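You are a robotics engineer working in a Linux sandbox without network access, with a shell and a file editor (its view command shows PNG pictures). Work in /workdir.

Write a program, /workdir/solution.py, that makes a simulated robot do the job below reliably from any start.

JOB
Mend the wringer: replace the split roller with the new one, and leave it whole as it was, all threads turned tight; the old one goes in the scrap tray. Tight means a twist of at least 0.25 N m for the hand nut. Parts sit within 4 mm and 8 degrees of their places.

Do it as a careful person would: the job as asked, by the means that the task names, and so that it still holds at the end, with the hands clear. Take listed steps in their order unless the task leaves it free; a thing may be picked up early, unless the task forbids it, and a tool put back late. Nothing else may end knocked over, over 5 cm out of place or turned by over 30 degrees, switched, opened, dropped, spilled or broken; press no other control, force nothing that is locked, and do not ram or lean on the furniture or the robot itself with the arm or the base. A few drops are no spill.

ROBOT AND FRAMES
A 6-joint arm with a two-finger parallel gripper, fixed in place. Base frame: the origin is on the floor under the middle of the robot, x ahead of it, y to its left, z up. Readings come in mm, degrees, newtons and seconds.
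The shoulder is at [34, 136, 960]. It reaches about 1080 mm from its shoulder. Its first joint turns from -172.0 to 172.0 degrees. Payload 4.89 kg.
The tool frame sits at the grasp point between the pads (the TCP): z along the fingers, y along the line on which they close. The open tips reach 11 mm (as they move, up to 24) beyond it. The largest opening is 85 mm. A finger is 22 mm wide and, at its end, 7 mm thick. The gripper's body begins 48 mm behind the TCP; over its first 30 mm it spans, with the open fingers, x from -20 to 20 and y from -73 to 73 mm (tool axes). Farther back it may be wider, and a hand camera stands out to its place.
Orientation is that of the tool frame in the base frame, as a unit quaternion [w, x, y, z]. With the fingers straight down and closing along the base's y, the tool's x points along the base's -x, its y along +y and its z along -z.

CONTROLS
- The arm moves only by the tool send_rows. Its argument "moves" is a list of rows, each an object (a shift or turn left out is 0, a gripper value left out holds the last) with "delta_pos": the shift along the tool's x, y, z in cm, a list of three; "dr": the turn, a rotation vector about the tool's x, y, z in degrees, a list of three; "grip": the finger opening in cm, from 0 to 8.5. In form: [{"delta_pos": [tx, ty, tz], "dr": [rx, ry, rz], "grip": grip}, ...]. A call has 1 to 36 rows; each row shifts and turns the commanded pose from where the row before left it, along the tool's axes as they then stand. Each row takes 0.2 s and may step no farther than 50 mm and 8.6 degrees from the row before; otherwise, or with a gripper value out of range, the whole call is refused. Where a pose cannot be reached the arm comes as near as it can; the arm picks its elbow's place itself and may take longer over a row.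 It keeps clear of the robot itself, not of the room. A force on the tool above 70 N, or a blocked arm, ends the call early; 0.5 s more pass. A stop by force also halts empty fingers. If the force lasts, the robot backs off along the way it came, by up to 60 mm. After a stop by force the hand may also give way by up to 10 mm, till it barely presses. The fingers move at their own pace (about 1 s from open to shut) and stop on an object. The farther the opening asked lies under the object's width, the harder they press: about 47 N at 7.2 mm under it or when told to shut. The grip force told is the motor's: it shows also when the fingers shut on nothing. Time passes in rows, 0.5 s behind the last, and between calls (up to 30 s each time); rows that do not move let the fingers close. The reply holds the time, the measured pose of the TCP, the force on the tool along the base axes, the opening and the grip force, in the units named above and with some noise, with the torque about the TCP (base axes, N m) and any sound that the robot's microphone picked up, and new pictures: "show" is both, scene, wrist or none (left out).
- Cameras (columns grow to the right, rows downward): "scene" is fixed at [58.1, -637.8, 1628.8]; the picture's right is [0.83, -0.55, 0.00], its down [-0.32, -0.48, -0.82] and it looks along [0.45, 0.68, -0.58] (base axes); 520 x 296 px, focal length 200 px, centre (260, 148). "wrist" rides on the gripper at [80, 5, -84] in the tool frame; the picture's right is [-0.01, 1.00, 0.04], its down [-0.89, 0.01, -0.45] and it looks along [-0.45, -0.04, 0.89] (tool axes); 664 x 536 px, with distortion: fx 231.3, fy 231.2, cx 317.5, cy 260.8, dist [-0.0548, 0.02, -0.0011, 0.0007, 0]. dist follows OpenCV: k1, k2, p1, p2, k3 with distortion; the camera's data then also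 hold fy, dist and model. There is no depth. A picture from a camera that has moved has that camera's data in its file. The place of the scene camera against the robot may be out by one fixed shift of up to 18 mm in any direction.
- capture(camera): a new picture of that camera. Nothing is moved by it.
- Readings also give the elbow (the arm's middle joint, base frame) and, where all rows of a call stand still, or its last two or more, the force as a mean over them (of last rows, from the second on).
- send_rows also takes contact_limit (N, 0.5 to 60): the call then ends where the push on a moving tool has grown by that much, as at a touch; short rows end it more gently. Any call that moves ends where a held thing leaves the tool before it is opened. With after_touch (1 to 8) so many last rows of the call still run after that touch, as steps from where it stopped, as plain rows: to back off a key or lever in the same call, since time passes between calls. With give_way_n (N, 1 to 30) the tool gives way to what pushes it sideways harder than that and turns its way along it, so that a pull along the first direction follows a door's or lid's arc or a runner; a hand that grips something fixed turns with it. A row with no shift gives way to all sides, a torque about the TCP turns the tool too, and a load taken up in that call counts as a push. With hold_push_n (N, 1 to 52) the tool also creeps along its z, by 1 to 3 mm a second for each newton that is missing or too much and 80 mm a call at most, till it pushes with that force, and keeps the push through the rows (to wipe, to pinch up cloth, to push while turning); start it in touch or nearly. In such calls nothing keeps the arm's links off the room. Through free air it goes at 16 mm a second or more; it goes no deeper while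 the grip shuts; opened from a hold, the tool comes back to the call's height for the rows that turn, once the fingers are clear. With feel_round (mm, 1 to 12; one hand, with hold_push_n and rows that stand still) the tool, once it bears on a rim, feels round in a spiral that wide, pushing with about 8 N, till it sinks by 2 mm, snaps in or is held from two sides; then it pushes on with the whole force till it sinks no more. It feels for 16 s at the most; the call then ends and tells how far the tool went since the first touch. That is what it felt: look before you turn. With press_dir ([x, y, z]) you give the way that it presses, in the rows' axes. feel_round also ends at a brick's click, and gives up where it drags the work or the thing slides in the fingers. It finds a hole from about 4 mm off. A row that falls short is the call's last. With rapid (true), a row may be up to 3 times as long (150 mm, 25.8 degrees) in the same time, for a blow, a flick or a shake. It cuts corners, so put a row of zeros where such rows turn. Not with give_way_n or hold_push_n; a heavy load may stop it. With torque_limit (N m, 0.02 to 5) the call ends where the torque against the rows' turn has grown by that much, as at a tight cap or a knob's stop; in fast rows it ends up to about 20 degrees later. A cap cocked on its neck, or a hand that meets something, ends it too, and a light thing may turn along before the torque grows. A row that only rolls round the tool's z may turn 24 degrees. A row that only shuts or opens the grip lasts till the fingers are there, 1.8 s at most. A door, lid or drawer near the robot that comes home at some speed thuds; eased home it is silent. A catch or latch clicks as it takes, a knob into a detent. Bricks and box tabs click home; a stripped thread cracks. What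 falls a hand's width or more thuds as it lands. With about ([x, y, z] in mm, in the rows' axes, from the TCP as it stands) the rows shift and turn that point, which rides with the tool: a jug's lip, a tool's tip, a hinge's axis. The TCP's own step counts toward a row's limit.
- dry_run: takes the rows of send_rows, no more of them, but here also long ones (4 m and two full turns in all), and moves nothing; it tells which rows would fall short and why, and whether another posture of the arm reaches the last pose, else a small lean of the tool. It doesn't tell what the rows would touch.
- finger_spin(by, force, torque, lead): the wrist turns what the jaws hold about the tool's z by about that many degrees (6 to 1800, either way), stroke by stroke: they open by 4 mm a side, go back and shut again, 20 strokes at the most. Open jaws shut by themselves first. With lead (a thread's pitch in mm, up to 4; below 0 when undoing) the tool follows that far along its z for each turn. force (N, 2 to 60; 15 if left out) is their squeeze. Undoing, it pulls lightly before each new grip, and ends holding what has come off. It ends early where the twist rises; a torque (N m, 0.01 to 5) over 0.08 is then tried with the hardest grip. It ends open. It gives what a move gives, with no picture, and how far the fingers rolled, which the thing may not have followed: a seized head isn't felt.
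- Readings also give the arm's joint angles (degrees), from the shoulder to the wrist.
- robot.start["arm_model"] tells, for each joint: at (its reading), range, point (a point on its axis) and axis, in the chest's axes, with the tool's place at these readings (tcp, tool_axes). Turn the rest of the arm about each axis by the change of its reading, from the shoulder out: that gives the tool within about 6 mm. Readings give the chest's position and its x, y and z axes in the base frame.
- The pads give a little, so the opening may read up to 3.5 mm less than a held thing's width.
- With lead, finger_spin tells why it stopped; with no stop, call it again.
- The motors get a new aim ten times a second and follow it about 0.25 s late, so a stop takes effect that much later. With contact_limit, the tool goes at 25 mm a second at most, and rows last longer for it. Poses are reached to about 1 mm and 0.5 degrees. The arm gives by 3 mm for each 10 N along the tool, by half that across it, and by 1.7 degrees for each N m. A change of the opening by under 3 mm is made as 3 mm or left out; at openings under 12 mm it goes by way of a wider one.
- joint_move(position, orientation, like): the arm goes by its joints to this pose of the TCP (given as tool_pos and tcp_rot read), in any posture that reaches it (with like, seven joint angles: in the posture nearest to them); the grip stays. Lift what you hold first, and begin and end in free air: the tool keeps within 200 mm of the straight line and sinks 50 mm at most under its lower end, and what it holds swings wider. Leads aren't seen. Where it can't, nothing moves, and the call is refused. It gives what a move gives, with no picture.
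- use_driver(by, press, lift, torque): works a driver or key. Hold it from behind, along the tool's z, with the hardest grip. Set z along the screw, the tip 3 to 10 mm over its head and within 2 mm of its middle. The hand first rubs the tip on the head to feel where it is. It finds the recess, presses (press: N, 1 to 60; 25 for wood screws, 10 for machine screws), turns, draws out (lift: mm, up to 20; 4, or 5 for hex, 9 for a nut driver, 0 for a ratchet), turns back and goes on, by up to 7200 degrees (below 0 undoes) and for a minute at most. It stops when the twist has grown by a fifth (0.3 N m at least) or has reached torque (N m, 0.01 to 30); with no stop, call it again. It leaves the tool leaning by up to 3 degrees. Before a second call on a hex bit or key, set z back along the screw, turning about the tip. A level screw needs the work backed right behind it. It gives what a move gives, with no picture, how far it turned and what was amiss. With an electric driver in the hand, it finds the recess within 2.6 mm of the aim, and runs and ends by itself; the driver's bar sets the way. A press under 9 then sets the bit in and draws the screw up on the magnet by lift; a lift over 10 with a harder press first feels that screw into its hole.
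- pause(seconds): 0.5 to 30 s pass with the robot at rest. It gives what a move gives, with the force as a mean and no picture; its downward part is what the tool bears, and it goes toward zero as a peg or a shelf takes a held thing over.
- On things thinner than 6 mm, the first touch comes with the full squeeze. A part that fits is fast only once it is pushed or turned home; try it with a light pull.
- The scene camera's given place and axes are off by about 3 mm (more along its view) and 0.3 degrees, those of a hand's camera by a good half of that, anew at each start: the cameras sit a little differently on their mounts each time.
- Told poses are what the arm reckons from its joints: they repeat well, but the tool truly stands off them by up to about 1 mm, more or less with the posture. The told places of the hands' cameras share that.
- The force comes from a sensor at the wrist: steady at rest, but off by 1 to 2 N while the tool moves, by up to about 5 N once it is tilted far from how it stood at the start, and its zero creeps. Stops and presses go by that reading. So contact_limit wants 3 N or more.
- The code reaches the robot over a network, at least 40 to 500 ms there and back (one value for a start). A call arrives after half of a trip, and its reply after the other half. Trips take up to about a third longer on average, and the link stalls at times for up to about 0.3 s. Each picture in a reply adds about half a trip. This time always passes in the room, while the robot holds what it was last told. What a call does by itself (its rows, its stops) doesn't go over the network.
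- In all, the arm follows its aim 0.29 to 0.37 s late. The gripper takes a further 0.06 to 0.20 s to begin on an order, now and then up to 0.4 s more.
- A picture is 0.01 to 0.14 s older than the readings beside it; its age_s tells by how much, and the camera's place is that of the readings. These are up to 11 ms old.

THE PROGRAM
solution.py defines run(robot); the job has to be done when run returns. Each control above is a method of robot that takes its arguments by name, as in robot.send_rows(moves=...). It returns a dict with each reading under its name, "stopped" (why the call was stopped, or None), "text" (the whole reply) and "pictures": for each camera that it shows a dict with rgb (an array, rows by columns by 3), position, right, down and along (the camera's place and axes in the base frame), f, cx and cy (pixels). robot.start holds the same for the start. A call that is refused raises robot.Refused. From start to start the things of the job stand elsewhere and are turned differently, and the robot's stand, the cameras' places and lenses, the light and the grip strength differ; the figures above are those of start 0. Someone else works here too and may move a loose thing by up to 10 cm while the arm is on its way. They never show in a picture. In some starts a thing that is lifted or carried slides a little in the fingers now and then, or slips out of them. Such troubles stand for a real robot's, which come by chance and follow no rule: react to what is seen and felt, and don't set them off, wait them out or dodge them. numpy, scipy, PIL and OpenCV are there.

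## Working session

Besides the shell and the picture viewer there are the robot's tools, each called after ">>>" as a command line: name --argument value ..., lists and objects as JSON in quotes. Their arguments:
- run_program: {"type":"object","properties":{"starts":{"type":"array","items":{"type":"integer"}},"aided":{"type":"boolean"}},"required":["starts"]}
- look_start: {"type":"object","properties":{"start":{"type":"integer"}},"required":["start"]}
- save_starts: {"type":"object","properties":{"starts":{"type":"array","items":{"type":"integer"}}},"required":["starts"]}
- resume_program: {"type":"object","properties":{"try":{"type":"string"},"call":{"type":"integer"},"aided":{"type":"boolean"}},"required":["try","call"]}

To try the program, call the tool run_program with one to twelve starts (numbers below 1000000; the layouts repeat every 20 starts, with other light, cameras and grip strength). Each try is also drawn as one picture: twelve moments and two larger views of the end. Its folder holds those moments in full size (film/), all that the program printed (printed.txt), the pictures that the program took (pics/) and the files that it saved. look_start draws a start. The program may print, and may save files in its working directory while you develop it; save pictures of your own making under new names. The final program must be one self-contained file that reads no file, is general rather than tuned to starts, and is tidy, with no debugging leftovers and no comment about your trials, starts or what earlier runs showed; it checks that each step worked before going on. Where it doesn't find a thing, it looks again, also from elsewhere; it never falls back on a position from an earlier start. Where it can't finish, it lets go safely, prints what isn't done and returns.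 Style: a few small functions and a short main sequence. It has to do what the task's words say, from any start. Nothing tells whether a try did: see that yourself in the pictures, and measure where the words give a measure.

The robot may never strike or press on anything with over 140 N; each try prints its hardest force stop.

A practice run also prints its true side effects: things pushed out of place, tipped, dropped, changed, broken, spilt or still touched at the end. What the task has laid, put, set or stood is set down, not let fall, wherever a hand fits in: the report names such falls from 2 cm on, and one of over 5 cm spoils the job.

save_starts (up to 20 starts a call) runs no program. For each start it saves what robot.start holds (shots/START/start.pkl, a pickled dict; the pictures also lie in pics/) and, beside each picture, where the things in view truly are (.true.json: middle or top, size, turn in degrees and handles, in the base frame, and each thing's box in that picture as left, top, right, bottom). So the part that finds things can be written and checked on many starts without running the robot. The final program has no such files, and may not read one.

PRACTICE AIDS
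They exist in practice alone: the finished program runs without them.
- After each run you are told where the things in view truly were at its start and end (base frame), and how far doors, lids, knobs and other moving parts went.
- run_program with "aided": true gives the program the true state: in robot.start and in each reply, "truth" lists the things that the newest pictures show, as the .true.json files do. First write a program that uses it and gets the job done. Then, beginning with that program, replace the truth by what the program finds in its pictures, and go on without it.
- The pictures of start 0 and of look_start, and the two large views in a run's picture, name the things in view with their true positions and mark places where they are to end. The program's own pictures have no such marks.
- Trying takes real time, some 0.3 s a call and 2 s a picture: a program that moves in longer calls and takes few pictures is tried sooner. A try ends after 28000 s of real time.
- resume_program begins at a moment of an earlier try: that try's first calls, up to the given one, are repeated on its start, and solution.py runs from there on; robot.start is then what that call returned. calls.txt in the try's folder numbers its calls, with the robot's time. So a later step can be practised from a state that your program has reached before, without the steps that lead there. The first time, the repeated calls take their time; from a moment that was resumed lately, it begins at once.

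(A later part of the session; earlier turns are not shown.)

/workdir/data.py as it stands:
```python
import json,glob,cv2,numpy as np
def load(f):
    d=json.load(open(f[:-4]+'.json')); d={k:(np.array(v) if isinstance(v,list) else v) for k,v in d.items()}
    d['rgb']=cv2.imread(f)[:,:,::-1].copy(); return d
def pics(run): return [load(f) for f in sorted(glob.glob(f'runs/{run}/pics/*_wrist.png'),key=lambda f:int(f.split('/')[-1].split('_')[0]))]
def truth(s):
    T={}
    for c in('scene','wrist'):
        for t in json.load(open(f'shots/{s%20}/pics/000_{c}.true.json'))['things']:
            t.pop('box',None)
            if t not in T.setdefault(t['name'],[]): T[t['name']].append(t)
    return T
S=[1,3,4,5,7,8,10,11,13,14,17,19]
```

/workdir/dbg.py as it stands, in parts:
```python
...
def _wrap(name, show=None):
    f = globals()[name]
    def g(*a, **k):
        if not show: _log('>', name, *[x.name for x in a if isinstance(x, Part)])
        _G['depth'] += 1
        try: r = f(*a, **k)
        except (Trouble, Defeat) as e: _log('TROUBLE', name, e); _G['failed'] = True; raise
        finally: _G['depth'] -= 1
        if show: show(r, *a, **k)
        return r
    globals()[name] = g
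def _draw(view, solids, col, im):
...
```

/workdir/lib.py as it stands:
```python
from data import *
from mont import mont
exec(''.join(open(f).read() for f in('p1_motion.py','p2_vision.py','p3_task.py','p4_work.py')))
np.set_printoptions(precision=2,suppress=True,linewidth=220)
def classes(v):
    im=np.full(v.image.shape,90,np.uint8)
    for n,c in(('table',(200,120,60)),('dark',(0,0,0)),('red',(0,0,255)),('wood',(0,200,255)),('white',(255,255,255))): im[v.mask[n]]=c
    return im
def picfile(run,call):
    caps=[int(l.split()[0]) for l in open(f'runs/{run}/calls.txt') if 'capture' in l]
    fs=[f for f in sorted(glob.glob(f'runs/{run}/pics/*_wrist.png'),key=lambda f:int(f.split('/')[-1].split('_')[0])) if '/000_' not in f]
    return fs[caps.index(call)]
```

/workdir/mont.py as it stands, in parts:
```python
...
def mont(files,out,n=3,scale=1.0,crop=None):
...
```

>>> run_program --starts '[0,1,2,3,4,5,6,7,9,10,11,12]' --aided true

```text
start 0: the program ran to its end; ended at 1014 s after 423 calls; force stops 0; side effects: wring spring1 on the floor; wring block1 was dropped, not set down; picture: runs/020_start0/film.png
truly, at the start (base frame, mm): new roller middle [656.0, 513.0, 806.0], turned 0.0 degrees; bearing block middle [748.0, 346.0, 920.0], turned -80.0 degrees; bearing block middle [789.0, 101.0, 920.0], turned -80.0 degrees; pressure spring middle [789.0, 101.0, 949.0], turned -80.0 degrees; top bar middle [768.0, 223.0, 975.0], turned -80.0 degrees; hand nut middle [723.0, 342.0, 995.0], turned 120.0 degrees; hand nut middle [814.0, 105.0, 993.0], turned -80.0 degrees; split roller middle [768.0, 223.0, 891.0], turned -80.0 degrees; wring scrap top [740.0, -140.0, 781.0], turned -88.0 degrees
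truly, at the end (base frame, mm): new roller middle [768.0, 225.0, 891.0], turned -80.0 degrees; bearing block middle [556.0, 13.0, 799.0], turned -11.0 degrees; top bar middle [574.0, 195.0, 786.0], turned -81.0 degrees; hand nut middle [651.0, 7.0, 786.0], turned 99.0 degrees; split roller middle [743.0, -141.0, 802.0], turned 2.0 degrees; wring scrap top [741.0, -140.0, 781.0], turned -88.0 degrees; scrap tray middle [741.0, -140.0, 792.0], turned -88.0 degrees
truly, parts that move: wringer crank turns from 0 (shut) to 360 (open) degrees: 0 at the start, 0 to 0 on the way, 0 at the end
Trouble: a move was stopped (practice drop)
Trouble: the spring was not found
Trouble: the spring was not found
Trouble: the spring was not found
Trouble: the spring was not found
Trouble: the spring was not found
Trouble: the spring was not found
Stopped, as the spring could not be dealt with. Not done: g the bearing block, g the bearing block, g the top bar, g the hand nut, g the hand nut, g the hand nut, g the hand nut.

start 1: the program ran to its end; ended at 1099 s after 482 calls; force stops 0; side effects: wring spring1 on the floor; picture: runs/020_start1/film.png
truly, at the start (base frame, mm): new roller middle [788.0, -407.0, 716.0], turned 124.0 degrees; bearing block middle [764.0, -468.0, 822.0], turned -126.0 degrees; top bar middle [700.0, -556.0, 869.0], turned -126.0 degrees; hand nut middle [746.0, -455.0, 886.0], turned -157.0 degrees; split roller middle [700.0, -556.0, 797.0], turned -126.0 degrees; wring scrap top [542.0, -889.0, 701.0], turned -140.0 degrees
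truly, at the end (base frame, mm): new roller middle [701.0, -555.0, 797.0], turned 54.0 degrees; bearing block middle [710.0, -260.0, 717.0], turned -126.0 degrees; bearing block middle [395.0, -752.0, 717.0], turned 114.0 degrees; top bar middle [559.0, -454.0, 706.0], turned -126.0 degrees; hand nut middle [669.0, -319.0, 706.0], turned 72.0 degrees; hand nut middle [476.0, -612.0, 706.0], turned -29.0 degrees; split roller middle [549.0, -878.0, 719.0], turned 130.0 degrees; wring scrap top [543.0, -890.0, 701.0], turned -140.0 degrees; scrap tray middle [543.0, -890.0, 711.0], turned -140.0 degrees
truly, parts that move: wringer crank turns from 0 (shut) to 360 (open) degrees: 0 at the start, 0 to 0 on the way, 0 at the end
Trouble: a move was stopped (practice drop)
Trouble: the spring was not found
Trouble: the spring was not found
Trouble: the spring was not found
Trouble: the spring was not found
Trouble: the spring was not found
Trouble: the spring was not found
Stopped, as the spring could not be dealt with. Not done: g the bearing block, g the bearing block, g the top bar, g the hand nut, g the hand nut, g the hand nut, g the hand nut.

start 2: the program ran to its end; ended at 798 s after 310 calls; force stops 0; side effects: none; picture: runs/020_start2/film.png
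truly, at the start (base frame, mm): new roller middle [760.0, -306.0, 820.0], turned -54.0 degrees; bearing block middle [691.0, -426.0, 938.0], turned -139.0 degrees; pressure spring middle [691.0, -426.0, 969.0], turned -139.0 degrees; bearing block middle [497.0, -598.0, 938.0], turned -139.0 degrees; top bar middle [594.0, -512.0, 995.0], turned -139.0 degrees; hand nut middle [674.0, -407.0, 1015.0], turned 16.0 degrees; hand nut middle [514.0, -617.0, 1016.0], turned -132.0 degrees; split roller middle [594.0, -512.0, 909.0], turned -139.0 degrees; wring scrap top [291.0, -864.0, 794.0], turned -111.0 degrees
truly, at the end (base frame, mm): new roller middle [760.0, -306.0, 820.0], turned -54.0 degrees; bearing block middle [684.0, -433.0, 978.0], turned -139.0 degrees; pressure spring middle [441.0, -461.0, 799.0], turned 151.0 degrees; bearing block middle [298.0, -485.0, 813.0], turned -139.0 degrees; pressure spring middle [298.0, -485.0, 844.0], turned -139.0 degrees; top bar middle [455.0, -355.0, 800.0], turned -139.0 degrees; hand nut middle [623.0, -241.0, 800.0], turned -120.0 degrees; hand nut middle [363.0, -536.0, 800.0], turned 77.0 degrees; split roller middle [594.0, -512.0, 909.0], turned -139.0 degrees; wring scrap top [291.0, -864.0, 794.0], turned -111.0 degrees; scrap tray middle [291.0, -864.0, 806.0], turned -111.0 degrees
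truly, parts that move: wringer crank turns from 0 (shut) to 360 (open) degrees: 0 at the start, 0 to 0 on the way, 0 at the end
Trouble: a move was stopped (practice drop)
Trouble: something is in the way of the bearing block
Trouble: the bearing block was not found
Trouble: the bearing block was not found
Trouble: the bearing block was not found
Trouble: the bearing block was not found
Stopped, as the bearing block could not be dealt with. Not done: g the bearing block, g the split roller, g the new roller, g the bearing block, g the bearing block, g the top bar, g the hand nut, g the hand nut, g the hand nut, g the hand nut.

start 3: the program ran to its end; ended at 1387 s after 562 calls; force stops 0; side effects: wring spring0 on the floor; picture: runs/020_start3/film.png
truly, at the start (base frame, mm): new roller middle [473.0, -597.0, 736.0], turned -21.0 degrees; bearing block middle [526.0, -691.0, 849.0], turned -148.0 degrees; pressure spring middle [526.0, -691.0, 876.0], turned -148.0 degrees; top bar middle [428.0, -753.0, 900.0], turned -148.0 degrees; hand nut middle [514.0, -672.0, 919.0], turned 110.0 degrees; split roller middle [428.0, -753.0, 822.0], turned -148.0 degrees; wring scrap top [208.0, -977.0, 720.0], turned -148.0 degrees
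truly, at the end (base frame, mm): new roller middle [426.0, -753.0, 822.0], turned 32.0 degrees; bearing block middle [429.0, -576.0, 737.0], turned -57.0 degrees; bearing block middle [329.0, -815.0, 849.0], turned -148.0 degrees; pressure spring middle [328.0, -814.0, 876.0], turned -148.0 degrees; top bar middle [220.0, -654.0, 725.0], turned -148.0 degrees; hand nut middle [97.0, -799.0, 725.0], turned 3.0 degrees; split roller middle [202.0, -972.0, 739.0], turned 122.0 degrees; wring scrap top [209.0, -977.0, 720.0], turned -148.0 degrees; scrap tray middle [209.0, -977.0, 730.0], turned -148.0 degrees
truly, parts that move: wringer crank turns from 0 (shut) to 360 (open) degrees: 0 at the start, 0 to 0 on the way, 0 at the end
Trouble: a move was stopped (practice drop)
Trouble: the spring was not found
Trouble: the spring was not found
Trouble: the spring was not found
Trouble: the spring was not found
Trouble: the spring was not found
Trouble: the spring was not found
Stopped, as the spring could not be dealt with. Not done: g the bearing block, g the top bar, g the hand nut, g the hand nut, g the hand nut, g the hand nut.

start 4: the program ran to its end; ended at 700 s after 225 calls; force stops 0; side effects: none; picture: runs/020_start4/film.png
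truly, at the start (base frame, mm): new roller middle [502.0, -469.0, 791.0], turned 38.0 degrees; bearing block middle [704.0, -430.0, 913.0], turned -134.0 degrees; pressure spring middle [704.0, -430.0, 942.0], turned -134.0 degrees; bearing block middle [532.0, -609.0, 913.0], turned -134.0 degrees; pressure spring middle [532.0, -609.0, 942.0], turned -134.0 degrees; top bar middle [618.0, -520.0, 967.0], turned -134.0 degrees; hand nut middle [686.0, -413.0, 987.0], turned -103.0 degrees; hand nut middle [550.0, -627.0, 986.0], turned -134.0 degrees; split roller middle [618.0, -520.0, 884.0], turned -134.0 degrees; wring scrap top [403.0, -843.0, 775.0], turned -146.0 degrees
truly, at the end (base frame, mm): new roller middle [502.0, -469.0, 791.0], turned 38.0 degrees; bearing block middle [704.0, -430.0, 913.0], turned -134.0 degrees; bearing block middle [532.0, -609.0, 913.0], turned -134.0 degrees; pressure spring middle [532.0, -609.0, 942.0], turned -134.0 degrees; top bar middle [618.0, -520.0, 967.0], turned -134.0 degrees; hand nut middle [686.0, -413.0, 987.0], turned -103.0 degrees; hand nut middle [683.0, -1065.0, 780.0], turned -103.0 degrees; split roller middle [618.0, -520.0, 884.0], turned -134.0 degrees; wring scrap top [403.0, -843.0, 775.0], turned -146.0 degrees; scrap tray middle [403.0, -843.0, 785.0], turned -146.0 degrees
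truly, parts that move: wringer crank turns from 0 (shut) to 360 (open) degrees: 0 at the start, 0 to 0 on the way, 0 at the end
Trouble: a move was stopped (practice drop)
Trouble: the fingers missed the hand nut
Trouble: the hand nut was not found
Trouble: the hand nut was not found
Trouble: the hand nut was not found
Trouble: the hand nut was not found
Stopped, as the hand nut could not be dealt with. Not done: g the hand nut, g the hand nut, g the top bar, g the bearing block, g the bearing block, g the split roller, g the new roller, g the bearing block, g the bearing block, g the top bar, g the hand nut, g the hand nut, g the hand nut, g the hand nut.

start 5: the program ran to its end; ended at 928 s after 421 calls; force stops 0; side effects: none; picture: runs/020_start5/film.png
truly, at the start (base frame, mm): new roller middle [795.0, -99.0, 724.0], turned -124.0 degrees; bearing block middle [614.0, 57.0, 837.0], turned -97.0 degrees; bearing block middle [588.0, -173.0, 837.0], turned -97.0 degrees; top bar middle [601.0, -58.0, 888.0], turned -97.0 degrees; hand nut middle [591.0, 60.0, 905.0], turned -97.0 degrees; hand nut middle [611.0, -176.0, 905.0], turned -97.0 degrees; split roller middle [601.0, -58.0, 810.0], turned -97.0 degrees; wring scrap top [522.0, -358.0, 708.0], turned -67.0 degrees; wringer crank middle [600.0, -70.0, 769.0], turned to 0.0 degrees (shut 0.0, open 360.0)
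truly, at the end (base frame, mm): new roller middle [600.0, -59.0, 810.0], turned -96.0 degrees; bearing block middle [614.0, 56.0, 837.0], turned -97.0 degrees; pressure spring middle [614.0, 56.0, 864.0], turned -97.0 degrees; bearing block middle [588.0, -174.0, 837.0], turned -97.0 degrees; pressure spring middle [588.0, -173.0, 864.0], turned -96.0 degrees; top bar middle [601.0, -58.0, 888.0], turned -97.0 degrees; hand nut middle [591.0, 60.0, 905.0], turned 59.0 degrees; hand nut middle [611.0, -176.0, 905.0], turned 58.0 degrees; split roller middle [531.0, -373.0, 728.0], turned 23.0 degrees; wring scrap top [522.0, -358.0, 708.0], turned -67.0 degrees; wringer crank middle [600.0, -70.0, 769.0], turned to 0.0 degrees (shut 0.0, open 360.0)
truly, parts that move: wringer crank turns from 0 (shut) to 360 (open) degrees: 0 at the start, 0 to 0 on the way, 0 at the end
Trouble: the top bar did not come up
Trouble: a move was stopped (practice drop)
The wringer is mended.

start 6: the program ran to its end; ended at 1106 s after 416 calls; force stops 0; side effects: none; picture: runs/020_start6/film.png
truly, at the start (base frame, mm): new roller middle [611.0, -463.0, 745.0], turned -58.0 degrees; bearing block middle [593.0, -590.0, 860.0], turned -149.0 degrees; pressure spring middle [593.0, -590.0, 888.0], turned -149.0 degrees; bearing block middle [392.0, -713.0, 860.0], turned -149.0 degrees; pressure spring middle [392.0, -713.0, 888.0], turned -149.0 degrees; top bar middle [493.0, -651.0, 912.0], turned -149.0 degrees; hand nut middle [581.0, -570.0, 932.0], turned -172.0 degrees; hand nut middle [404.0, -733.0, 930.0], turned -123.0 degrees; split roller middle [493.0, -651.0, 833.0], turned -149.0 degrees; wring scrap top [109.0, -806.0,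 729.0], turned -148.0 degrees
truly, at the end (base frame, mm): new roller middle [493.0, -651.0, 833.0], turned -149.0 degrees; bearing block middle [594.0, -590.0, 860.0], turned -149.0 degrees; pressure spring middle [594.0, -589.0, 888.0], turned -149.0 degrees; bearing block middle [393.0, -713.0, 860.0], turned -149.0 degrees; pressure spring middle [393.0, -713.0, 888.0], turned -148.0 degrees; top bar middle [493.0, -652.0, 912.0], turned -148.0 degrees; hand nut middle [736.0, -512.0, 737.0], turned 27.0 degrees; split roller middle [126.0, -801.0, 748.0], turned -58.0 degrees; wring scrap top [109.0, -807.0, 729.0], turned -148.0 degrees; wringer crank middle [483.0, -658.0, 790.0], turned to 0.0 degrees (shut 0.0, open 360.0)
truly, parts that move: wringer crank turns from 0 (shut) to 360 (open) degrees: 0 at the start, 0 to 0 on the way, 0 at the end
Trouble: a move was stopped (practice drop)
Trouble: the fingers missed the hand nut
Trouble: something is in the way of the hand nut
Trouble: something is in the way of the hand nut
Trouble: something is in the way of the hand nut
Trouble: something is in the way of the hand nut
Stopped, as the hand nut could not be dealt with. Not done: g the hand nut, g the hand nut, g the hand nut.

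start 7: the program ran to its end; ended at 689 s after 286 calls; force stops 0; side effects: none; picture: runs/020_start7/film.png
truly, at the start (base frame, mm): new roller middle [677.0, -405.0, 805.0], turned -67.0 degrees; bearing block middle [418.0, -674.0, 933.0], turned -146.0 degrees; pressure spring middle [418.0, -674.0, 964.0], turned -146.0 degrees; top bar middle [527.0, -601.0, 991.0], turned -146.0 degrees; hand nut middle [621.0, -507.0, 1013.0], turned 132.0 degrees; hand nut middle [432.0, -696.0, 1011.0], turned -24.0 degrees; split roller middle [527.0, -601.0, 903.0], turned -146.0 degrees; wring scrap top [203.0, -816.0, 787.0], turned -163.0 degrees
truly, at the end (base frame, mm): new roller middle [677.0, -405.0, 805.0], turned -67.0 degrees; bearing block middle [417.0, -675.0, 933.0], turned -146.0 degrees; pressure spring middle [417.0, -675.0, 964.0], turned -146.0 degrees; top bar middle [614.0, -613.0, 898.0], turned -88.0 degrees; hand nut middle [559.0, -417.0, 793.0], turned -40.0 degrees; hand nut middle [310.0, -584.0, 793.0], turned 138.0 degrees; split roller middle [527.0, -602.0, 903.0], turned -146.0 degrees; wring scrap top [203.0, -816.0, 787.0], turned -163.0 degrees; scrap tray middle [203.0, -816.0, 799.0], turned -163.0 degrees
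truly, parts that move: wringer crank turns from 0 (shut) to 360 (open) degrees: 0 at the start, 0 to 0 on the way, 0 at the end
Trouble: a move was stopped (practice drop)
Trouble: the fingers missed the top bar
Trouble: the top bar was not found
Trouble: the top bar was not found
Trouble: the top bar was not found
Trouble: the top bar was not found
Stopped, as the top bar could not be dealt with. Not done: g the top bar, g the bearing block, g the bearing block, g the split roller, g the new roller, g the bearing block, g the bearing block, g the top bar, g the hand nut, g the hand nut, g the hand nut, g the hand nut.

start 9: the program ran to its end; ended at 1058 s after 410 calls; force stops 0; side effects: none; picture: runs/020_start9/film.png
truly, at the start (base frame, mm): new roller middle [624.0, -305.0, 811.0], turned -55.0 degrees; bearing block middle [582.0, -462.0, 932.0], turned -133.0 degrees; pressure spring middle [582.0, -462.0, 961.0], turned -133.0 degrees; bearing block middle [412.0, -642.0, 932.0], turned -133.0 degrees; pressure spring middle [412.0, -642.0, 961.0], turned -133.0 degrees; top bar middle [497.0, -552.0, 986.0], turned -133.0 degrees; hand nut middle [430.0, -659.0, 1005.0], turned 86.0 degrees; split roller middle [497.0, -552.0, 903.0], turned -133.0 degrees; wring scrap top [292.0, -864.0, 794.0], turned -134.0 degrees
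truly, at the end (base frame, mm): new roller middle [496.0, -554.0, 903.0], turned -133.0 degrees; bearing block middle [582.0, -462.0, 932.0], turned -132.0 degrees; pressure spring middle [581.0, -462.0, 961.0], turned -132.0 degrees; bearing block middle [412.0, -643.0, 932.0], turned -133.0 degrees; pressure spring middle [412.0, -643.0, 961.0], turned -127.0 degrees; top bar middle [497.0, -552.0, 986.0], turned -133.0 degrees; hand nut middle [564.0, -445.0, 1005.0], turned 71.0 degrees; hand nut middle [430.0, -659.0, 1005.0], turned -86.0 degrees; split roller middle [289.0, -861.0, 815.0], turned -44.0 degrees; wring scrap top [292.0, -865.0, 794.0], turned -134.0 degrees; wringer crank middle [488.0, -561.0, 859.0], turned to 0.0 degrees (shut 0.0, open 360.0)
truly, parts that move: wringer crank turns from 0 (shut) to 360 (open) degrees: 0 at the start, 0 to 0 on the way, 0 at the end
Trouble: a move was stopped (practice drop)
The wringer is mended.

start 10: the program ran to its end; ended at 982 s after 406 calls; force stops 0; side effects: none; picture: runs/020_start10/film.png
truly, at the start (base frame, mm): new roller middle [826.0, -265.0, 803.0], turned -54.0 degrees; bearing block middle [580.0, -539.0, 941.0], turned -139.0 degrees; bearing block middle [366.0, -721.0, 941.0], turned -139.0 degrees; pressure spring middle [366.0, -721.0, 974.0], turned -139.0 degrees; top bar middle [473.0, -630.0, 1002.0], turned -139.0 degrees; hand nut middle [561.0, -517.0, 1024.0], turned 95.0 degrees; split roller middle [473.0, -630.0, 908.0], turned -139.0 degrees; wring scrap top [73.0, -853.0, 784.0], turned -141.0 degrees
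truly, at the end (base frame, mm): new roller middle [472.0, -632.0, 908.0], turned -139.0 degrees; bearing block middle [366.0, -722.0, 941.0], turned -139.0 degrees; top bar middle [473.0, -631.0, 1002.0], turned -140.0 degrees; hand nut middle [384.0, -743.0, 1023.0], turned -96.0 degrees; split roller middle [77.0, -854.0, 808.0], turned -51.0 degrees; wring scrap top [73.0, -853.0, 784.0], turned -141.0 degrees; wringer crank middle [462.0, -639.0, 858.0], turned to 0.0 degrees (shut 0.0, open 360.0)
truly, parts that move: wringer crank turns from 0 (shut) to 360 (open) degrees: 0 at the start, 0 to 0 on the way, 0 at the end
Trouble: a move was stopped (practice drop)
The wringer is mended.

start 11: the program ran to its end; ended at 985 s after 382 calls; force stops 0; side effects: none; picture: runs/020_start11/film.png
truly, at the start (base frame, mm): new roller middle [700.0, -42.0, 735.0], turned -174.0 degrees; bearing block middle [712.0, -112.0, 847.0], turned -103.0 degrees; pressure spring middle [712.0, -112.0, 874.0], turned -103.0 degrees; bearing block middle [660.0, -335.0, 847.0], turned -103.0 degrees; top bar middle [686.0, -224.0, 897.0], turned -103.0 degrees; hand nut middle [689.0, -107.0, 914.0], turned -103.0 degrees; hand nut middle [682.0, -340.0, 915.0], turned 140.0 degrees; split roller middle [686.0, -224.0, 820.0], turned -103.0 degrees; wring scrap top [557.0, -540.0, 719.0], turned -123.0 degrees
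truly, at the end (base frame, mm): new roller middle [694.0, -218.0, 868.0], turned 73.0 degrees; bearing block middle [608.0, 32.0, 736.0], turned -103.0 degrees; pressure spring middle [608.0, 32.0, 763.0], turned -103.0 degrees; bearing block middle [507.0, -382.0, 736.0], turned -103.0 degrees; pressure spring middle [507.0, -381.0, 763.0], turned -104.0 degrees; top bar middle [505.0, -206.0, 724.0], turned -103.0 degrees; hand nut middle [538.0, -22.0, 724.0], turned 104.0 degrees; hand nut middle [444.0, -376.0, 724.0], turned -2.0 degrees; split roller middle [568.0, -528.0, 738.0], turned -32.0 degrees; wring scrap top [558.0, -540.0, 719.0], turned -123.0 degrees; wringer crank middle [683.0, -235.0, 779.0], turned to 0.0 degrees (shut 0.0, open 360.0)
truly, parts that move: wringer crank turns from 0 (shut) to 360 (open) degrees: 0 at the start, 0 to 0 on the way, 0 at the end
Trouble: a move was stopped (practice drop)
Trouble: something is in the way of the new roller
Trouble: the new roller was not found
Trouble: the new roller was not found
Trouble: the new roller was not found
Trouble: the new roller was not found
Stopped, as the new roller could not be dealt with. Not done: g the new roller, g the bearing block, g the bearing block, g the top bar, g the hand nut, g the hand nut, g the hand nut, g the hand nut.

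start 12: the program ran to its end; ended at 956 s after 399 calls; force stops 0; side effects: wring split was dropped, not set down; picture: runs/020_start12/film.png
truly, at the start (base frame, mm): new roller middle [736.0, -212.0, 792.0], turned -57.0 degrees; bearing block middle [706.0, -290.0, 910.0], turned -128.0 degrees; pressure spring middle [706.0, -290.0, 938.0], turned -128.0 degrees; bearing block middle [558.0, -479.0, 910.0], turned -128.0 degrees; pressure spring middle [558.0, -479.0, 938.0], turned -128.0 degrees; top bar middle [632.0, -384.0, 963.0], turned -128.0 degrees; hand nut middle [687.0, -275.0, 982.0], turned 36.0 degrees; hand nut middle [577.0, -494.0, 981.0], turned -128.0 degrees; split roller middle [632.0, -384.0, 882.0], turned -128.0 degrees; wring scrap top [426.0, -658.0, 776.0], turned -150.0 degrees
truly, at the end (base frame, mm): new roller middle [632.0, -386.0, 882.0], turned -128.0 degrees; bearing block middle [707.0, -290.0, 910.0], turned -128.0 degrees; pressure spring middle [707.0, -290.0, 938.0], turned -129.0 degrees; bearing block middle [557.0, -479.0, 910.0], turned -128.0 degrees; pressure spring middle [558.0, -479.0, 938.0], turned -128.0 degrees; top bar middle [633.0, -385.0, 963.0], turned -128.0 degrees; hand nut middle [687.0, -275.0, 981.0], turned 89.0 degrees; split roller middle [430.0, -663.0, 796.0], turned -61.0 degrees; wring scrap top [425.0, -660.0, 776.0], turned -150.0 degrees; wringer crank middle [625.0, -394.0, 839.0], turned to 0.0 degrees (shut 0.0, open 360.0)
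truly, parts that move: wringer crank turns from 0 (shut) to 360 (open) degrees: 0 at the start, 0 to 0 on the way, 0 at the end
Trouble: a move was stopped (practice drop)
The wringer is mended.
```

```bash
cd /workdir
sed -i "s/    globals()\[name\] = g/    g.__name__ = name; globals()[name] = g/" dbg.py
grep -A22 "DROP" runs/020_start5/log.txt | grep -v agreement | cut -c1-170; echo; grep -A32 "DROP" runs/020_start6/log.txt | grep -v agreement | cut -c1-170; grep -h "left the tool" -A1 runs/020_*/log.txt | cut -c1-150;  grep -h coverage runs/020_start[013]/log.txt | tr '\n' ' '
```

```text
 266  591    DROP ('hand nut', 3, 'up', 110) [ 185.7  -150.68  162.24]
 269  595    TEXT heard: thud
 270  596    TROUBLE lower_in a move was stopped (practice drop)
 270  596   TROUBLE put_in a move was stopped (practice drop)
 270  596  > free_hand hand nut
 272  598  > put_in hand nut
 272  598   > find hand nut
 276  604    recognised#26 hand nut 2 of 24 [1.65 0.75] [535.  33. 718.] [-0.01 -0.02 -1.  ] hand nut err [1.7 1.  5.3] yaw 9.2
 280  610    recognised#27 hand nut 2 of 24 [1.87 0.96] [533.  32. 701.] [0. 0. 1.] hand nut err [ -0.1  -0.2 -11.5] yaw 8.4
 280  610   grip [ 2.1  0.  28.3 -0.   7.   0. ] tool z [ 0.12 -0.   -0.99] [-13. -13. 322.]
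 282  617   recognised#28 hand nut 3 of 24 [1.77 0.86] [532.  32. 700.] [0. 0. 1.] hand nut err [ -0.7  -0.3 -12.8] yaw 5.6
 282  617   grip [ 2.1  0.  28.3 -0.   7.   0. ] tool z [ 0.12 -0.01 -0.99] [-13. -10. 322.]
 284  625   feel (8,) False [ 0.9 -0.3  0.5] [-0.4  0.2 -0.3] w 46.4
 287  629   feel (25,) False [0.6 0.5 0.5] [-0.1 -0.4 -1. ] w 30.4
 287  629   > lower_in hand nut
 289  636    held#29 [ 1.1 -0.  -1.9 -0.   0.  -0. ] q0.25 hand nut err [  0.7   0.4 -14.4] yaw 5.2
 289  636    held#30 [-1.3  0.1  1.4  0.   0.1 -0. ] q0.31 hand nut err [ -2.7   0.9 -19. ] yaw 5.2
 289  636    held#31 [-5.7 -0.   3.2 -0.  -0.1 -0. ] q0.29 hand nut err [  3.8   0.  -10.5] yaw 5.2
 289  636    held#32 [ 2.6  0.  -2.8  0.  -0.4 -0. ] q0.17 hand nut err [ -7.7   1.4 -14. ] yaw 5.2
 289  636    held#33 [ 4.2 -0.   0.3  0.   0.4 -0. ] q0.20 hand nut err [ 4.7 -0.1 -4.3] yaw 5.2

 293  676    DROP ('hand nut', 4, 'down', 50) [-117.55  -25.78  308.69]
 296  684    TEXT heard: thud, thud
 297  685    TROUBLE lower_in a move was stopped (practice drop)
 297  685   TROUBLE put_in a move was stopped (practice drop)
 297  685  > free_hand hand nut
 299  688  > put_in hand nut
 301  696   feel (8,) False [ 0.1 -0.4 -0. ] [ 0.5 -0.1  0.3] w 47.6
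 302  698   TROUBLE put_in the fingers missed the hand nut
 302  698  > free_hand hand nut
 304  700  > put_in hand nut
 304  700   > find hand nut
 308  710    recognised#23 hand nut 2 of 47 [0.91 0.35] None
 312  723    recognised#24 hand nut 2 of 25 [1.03 0.41] None
 316  738    recognised#25 hand nut 2 of 0 [] None
 320  748    recognised#26 hand nut 2 of 27 [0.56 0.21] None
 324  762    recognised#27 hand nut 2 of 0 [] None
 328  775    recognised#28 hand nut 2 of 5 [1.16 0.41] [ 335. -744.  740.] [-0.06 -1.    0.03] bearing block err [ -57.6  -31.  -119.8] yaw -17.5
 332  786   spot [-185. -150.    0.]
 332  786   grip [-15.6   0.2  13.4  -0.4 -73.   -0.5] tool z [ 0.02  0.26 -0.97] [ -81. -168.  758.]
 335  802   feel (8,) False [-1.3  0.3 -2.4] [-0.1 -0.1  0.6] w 57.1
 336  802   recognised#29 hand nut 3 of 4 [0.92 0.23] None
 336  802   > find hand nut
 340  822    recognised#30 hand nut 2 of 0 [] None
 344  833    recognised#31 hand nut 2 of 21 [1.   0.44] None
 348  846    recognised#32 hand nut 2 of 0 [] None
 352  856    recognised#33 hand nut 2 of 23 [0.57 0.13] None
 356  869    recognised#34 hand nut 2 of 0 [] None
 360  883    recognised#35 hand nut 2 of 3 [1.09 0.33] None
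 364  895    recognised#36 hand nut 2 of 40 [1.16 0.75] [ 736. -514.  723.] [0. 0. 1.] hand nut err [  0.2  -2.  -13.8] yaw -24.7
 368  907    recognised#37 hand nut 2 of 48 [1.23 0.78] [ 735. -511.  724.] [0. 0. 1.] hand nut err [ -1.    0.6 -13.2] yaw -26.9
 368  907   grip [ 2.1  0.  28.3 -0.   7.   0. ] tool z [ 0.06 -0.11 -0.99] [-46.  14. 708.]
 370  919   recognised#38 hand nut 3 of 72 [1.21 0.73] [ 733. -512.  725.] [0. 0. 1.] hand nut err [ -2.8   0.4 -11.8] yaw -36.2
 370  919   grip [ 2.1  0.  28.3 -0.   7.   0. ] tool z [ 0.09 -0.08 -0.99] [-47.  -7. 704.]
 104  235   STOP stopped in row 9: the held thing left the tool; the commanded pose is now the measured one 22.0
 104  235   feel (25,) True [-1.  -0.7 -0.2] [-0.2  0.4 -1.6] w 22.0
 192  468   coverage 0.00  185  450   coverage 1.00  251  611   coverage 0.00  246  654   coverage 1.00  267  707   coverage 0.91  331  858   coverage 0.00 
```

```bash
cd /workdir && cat > stats.py <<'E'
import glob,re,collections,sys,numpy as np
D=collections.defaultdict(list)
for f in sorted(sum((glob.glob(f'runs/{r}_*/log.txt') for r in sys.argv[1:]),[])):
    for l in open(f):
        m=re.search(r'recognised#\d+ (.*) (\d) of \d+ \[ *(\S+) +(\S+) *\] \[.*\] \[.*\] (.*) err \[(.*)\]',l)
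        if m: D[m[1],m[2]].append((float(m[3]),round(float(np.hypot(*list(map(float,m[6].split()))[:2])),1),f.split('/')[1][2:].replace('_start','.')+'@'+l.split()[0]))
for k,v in sorted(D.items()): print(k,len(v),'low',sorted(v)[:3],'med',np.median([a[0] for a in v]),'err',sorted(v,key=lambda a:-a[1])[:2])
E
python3 stats.py 020
```

```text
('bearing block', '1') 13 low [(1.26, 0.9, '0.9@242'), (1.38, 0.5, '0.5@232'), (1.42, 0.6, '0.3@267')] med 1.48 err [(1.61, 2.4, '0.10@222'), (1.65, 2.3, '0.6@220')]
('bearing block', '2') 11 low [(1.34, 144.6, '0.2@297'), (1.35, 133.1, '0.2@175'), (1.46, 145.5, '0.2@255')] med 1.61 err [(1.46, 145.5, '0.2@255'), (1.34, 144.6, '0.2@297')]
('bearing block', '3') 7 low [(1.63, 20.4, '0.1@232'), (1.64, 3.8, '0.3@331'), (1.66, 20.4, '0.3@312')] med 1.7 err [(1.73, 21.6, '0.3@294'), (1.63, 20.4, '0.1@232')]
('hand nut', '1') 10 low [(1.88, 0.3, '0.5@296'), (1.88, 0.5, '0.5@261'), (1.88, 0.9, '0.12@289')] med 1.9449999999999998 err [(1.94, 1.3, '0.10@290'), (1.88, 1.1, '0.6@288')]
('hand nut', '2') 9 low [(1.16, 2.0, '0.6@364'), (1.16, 65.4, '0.6@328'), (1.23, 1.2, '0.6@368')] med 1.39 err [(1.16, 65.4, '0.6@328'), (1.65, 2.0, '0.5@276')]
('hand nut', '3') 5 low [(1.15, 1.3, '0.6@406'), (1.18, 1.4, '0.6@386'), (1.21, 2.8, '0.6@370')] med 1.21 err [(1.21, 2.8, '0.6@370'), (1.24, 2.7, '0.6@396')]
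('new roller', '1') 9 low [(1.86, 1.5, '0.12@204'), (1.87, 0.8, '0.5@188'), (1.89, 0.5, '0.11@169')] med 1.92 err [(1.86, 1.5, '0.12@204'), (1.94, 1.2, '0.1@164')]
('new roller', '2') 29 low [(1.15, 149.4, '0.11@196'), (1.15, 281.7, '0.11@220'), (1.16, 114.8, '0.11@200')] med 1.36 err [(1.19, 281.9, '0.11@316'), (1.15, 281.7, '0.11@220')]
('new roller', '3') 1 low [(1.87, 0.2, '0.10@199')] med 1.87 err [(1.87, 0.2, '0.10@199')]
('scrap tray', '2') 31 low [(1.44, 3.4, '0.11@148'), (1.63, 2.6, '0.6@158'), (1.67, 0.9, '0.12@168')] med 1.82 err [(1.84, 6.7, '0.1@135'), (1.76, 5.1, '0.5@163')]
('split roller', '2') 10 low [(1.87, 0.7, '0.5@174'), (1.9, 0.2, '0.12@172'), (1.9, 0.6, '0.12@194')] med 1.91 err [(1.91, 1.3, '0.11@159'), (1.94, 0.9, '0.0@157')]
('split roller', '3') 1 low [(1.84, 0.6, '0.12@174')] med 1.84 err [(1.84, 0.6, '0.12@174')]
('top bar', '1') 5 low [(1.9, 0.1, '0.9@257'), (1.92, 0.6, '0.5@247'), (1.92, 0.7, '0.10@262')] med 1.92 err [(1.94, 0.8, '0.12@261'), (1.92, 0.7, '0.10@262')]
('top bar', '2') 3 low [(1.16, 55.2, '0.7@185'), (1.17, 55.1, '0.7@143'), (1.17, 58.1, '0.7@265')] med 1.17 err [(1.17, 58.1, '0.7@265'), (1.16, 55.2, '0.7@185')]
```

```bash
cd /workdir && python3 - <<'E'
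from lib import *
a=cv2.imread('runs/020_start6/f370_38.jpg')[:,1328:]; b=cv2.imread('runs/020_start5/f289_29.jpg'); c=cv2.imread(sorted(glob.glob('runs/020_start9/f242_*'))[0]); d=cv2.imread(sorted(glob.glob('runs/020_start2/f255_*'))[0])[:,:664]
mont([x[100:400,170:470] for x in (a,b,c,d)],'v/a.png',4,1.25)
E
grep -h "held#" runs/020_*/log.txt | grep "hand nut" | awk '{for(i=1;i<=NF;i++) if ($i ~ /^q[01]/) printf "%s:%s ", $1, $i}'
```

```text
52:q1.00 81:q0.91 47:q0.94 81:q0.94 52:q0.93 91:q0.91 283:q0.48 283:q0.47 283:q0.52 283:q0.44 283:q0.49 297:q0.58 297:q0.57 297:q0.59 297:q0.58 297:q0.57 47:q0.67 86:q0.41 86:q0.38 86:q0.37 86:q0.11 86:q0.32 57:q0.92 96:q0.90 282:q0.62 282:q0.61 282:q0.65 282:q0.62 282:q0.62 296:q0.87 47:q0.85 86:q0.77 99:q0.97 138:q0.93 52:q0.94 91:q0.91 289:q0.25 289:q0.31 289:q0.29 289:q0.17 289:q0.20 303:q0.83 57:q0.96 96:q0.89 281:q0.93 57:q0.92 91:q0.93 52:q0.95 91:q0.92 278:q0.79 292:q0.75 
```

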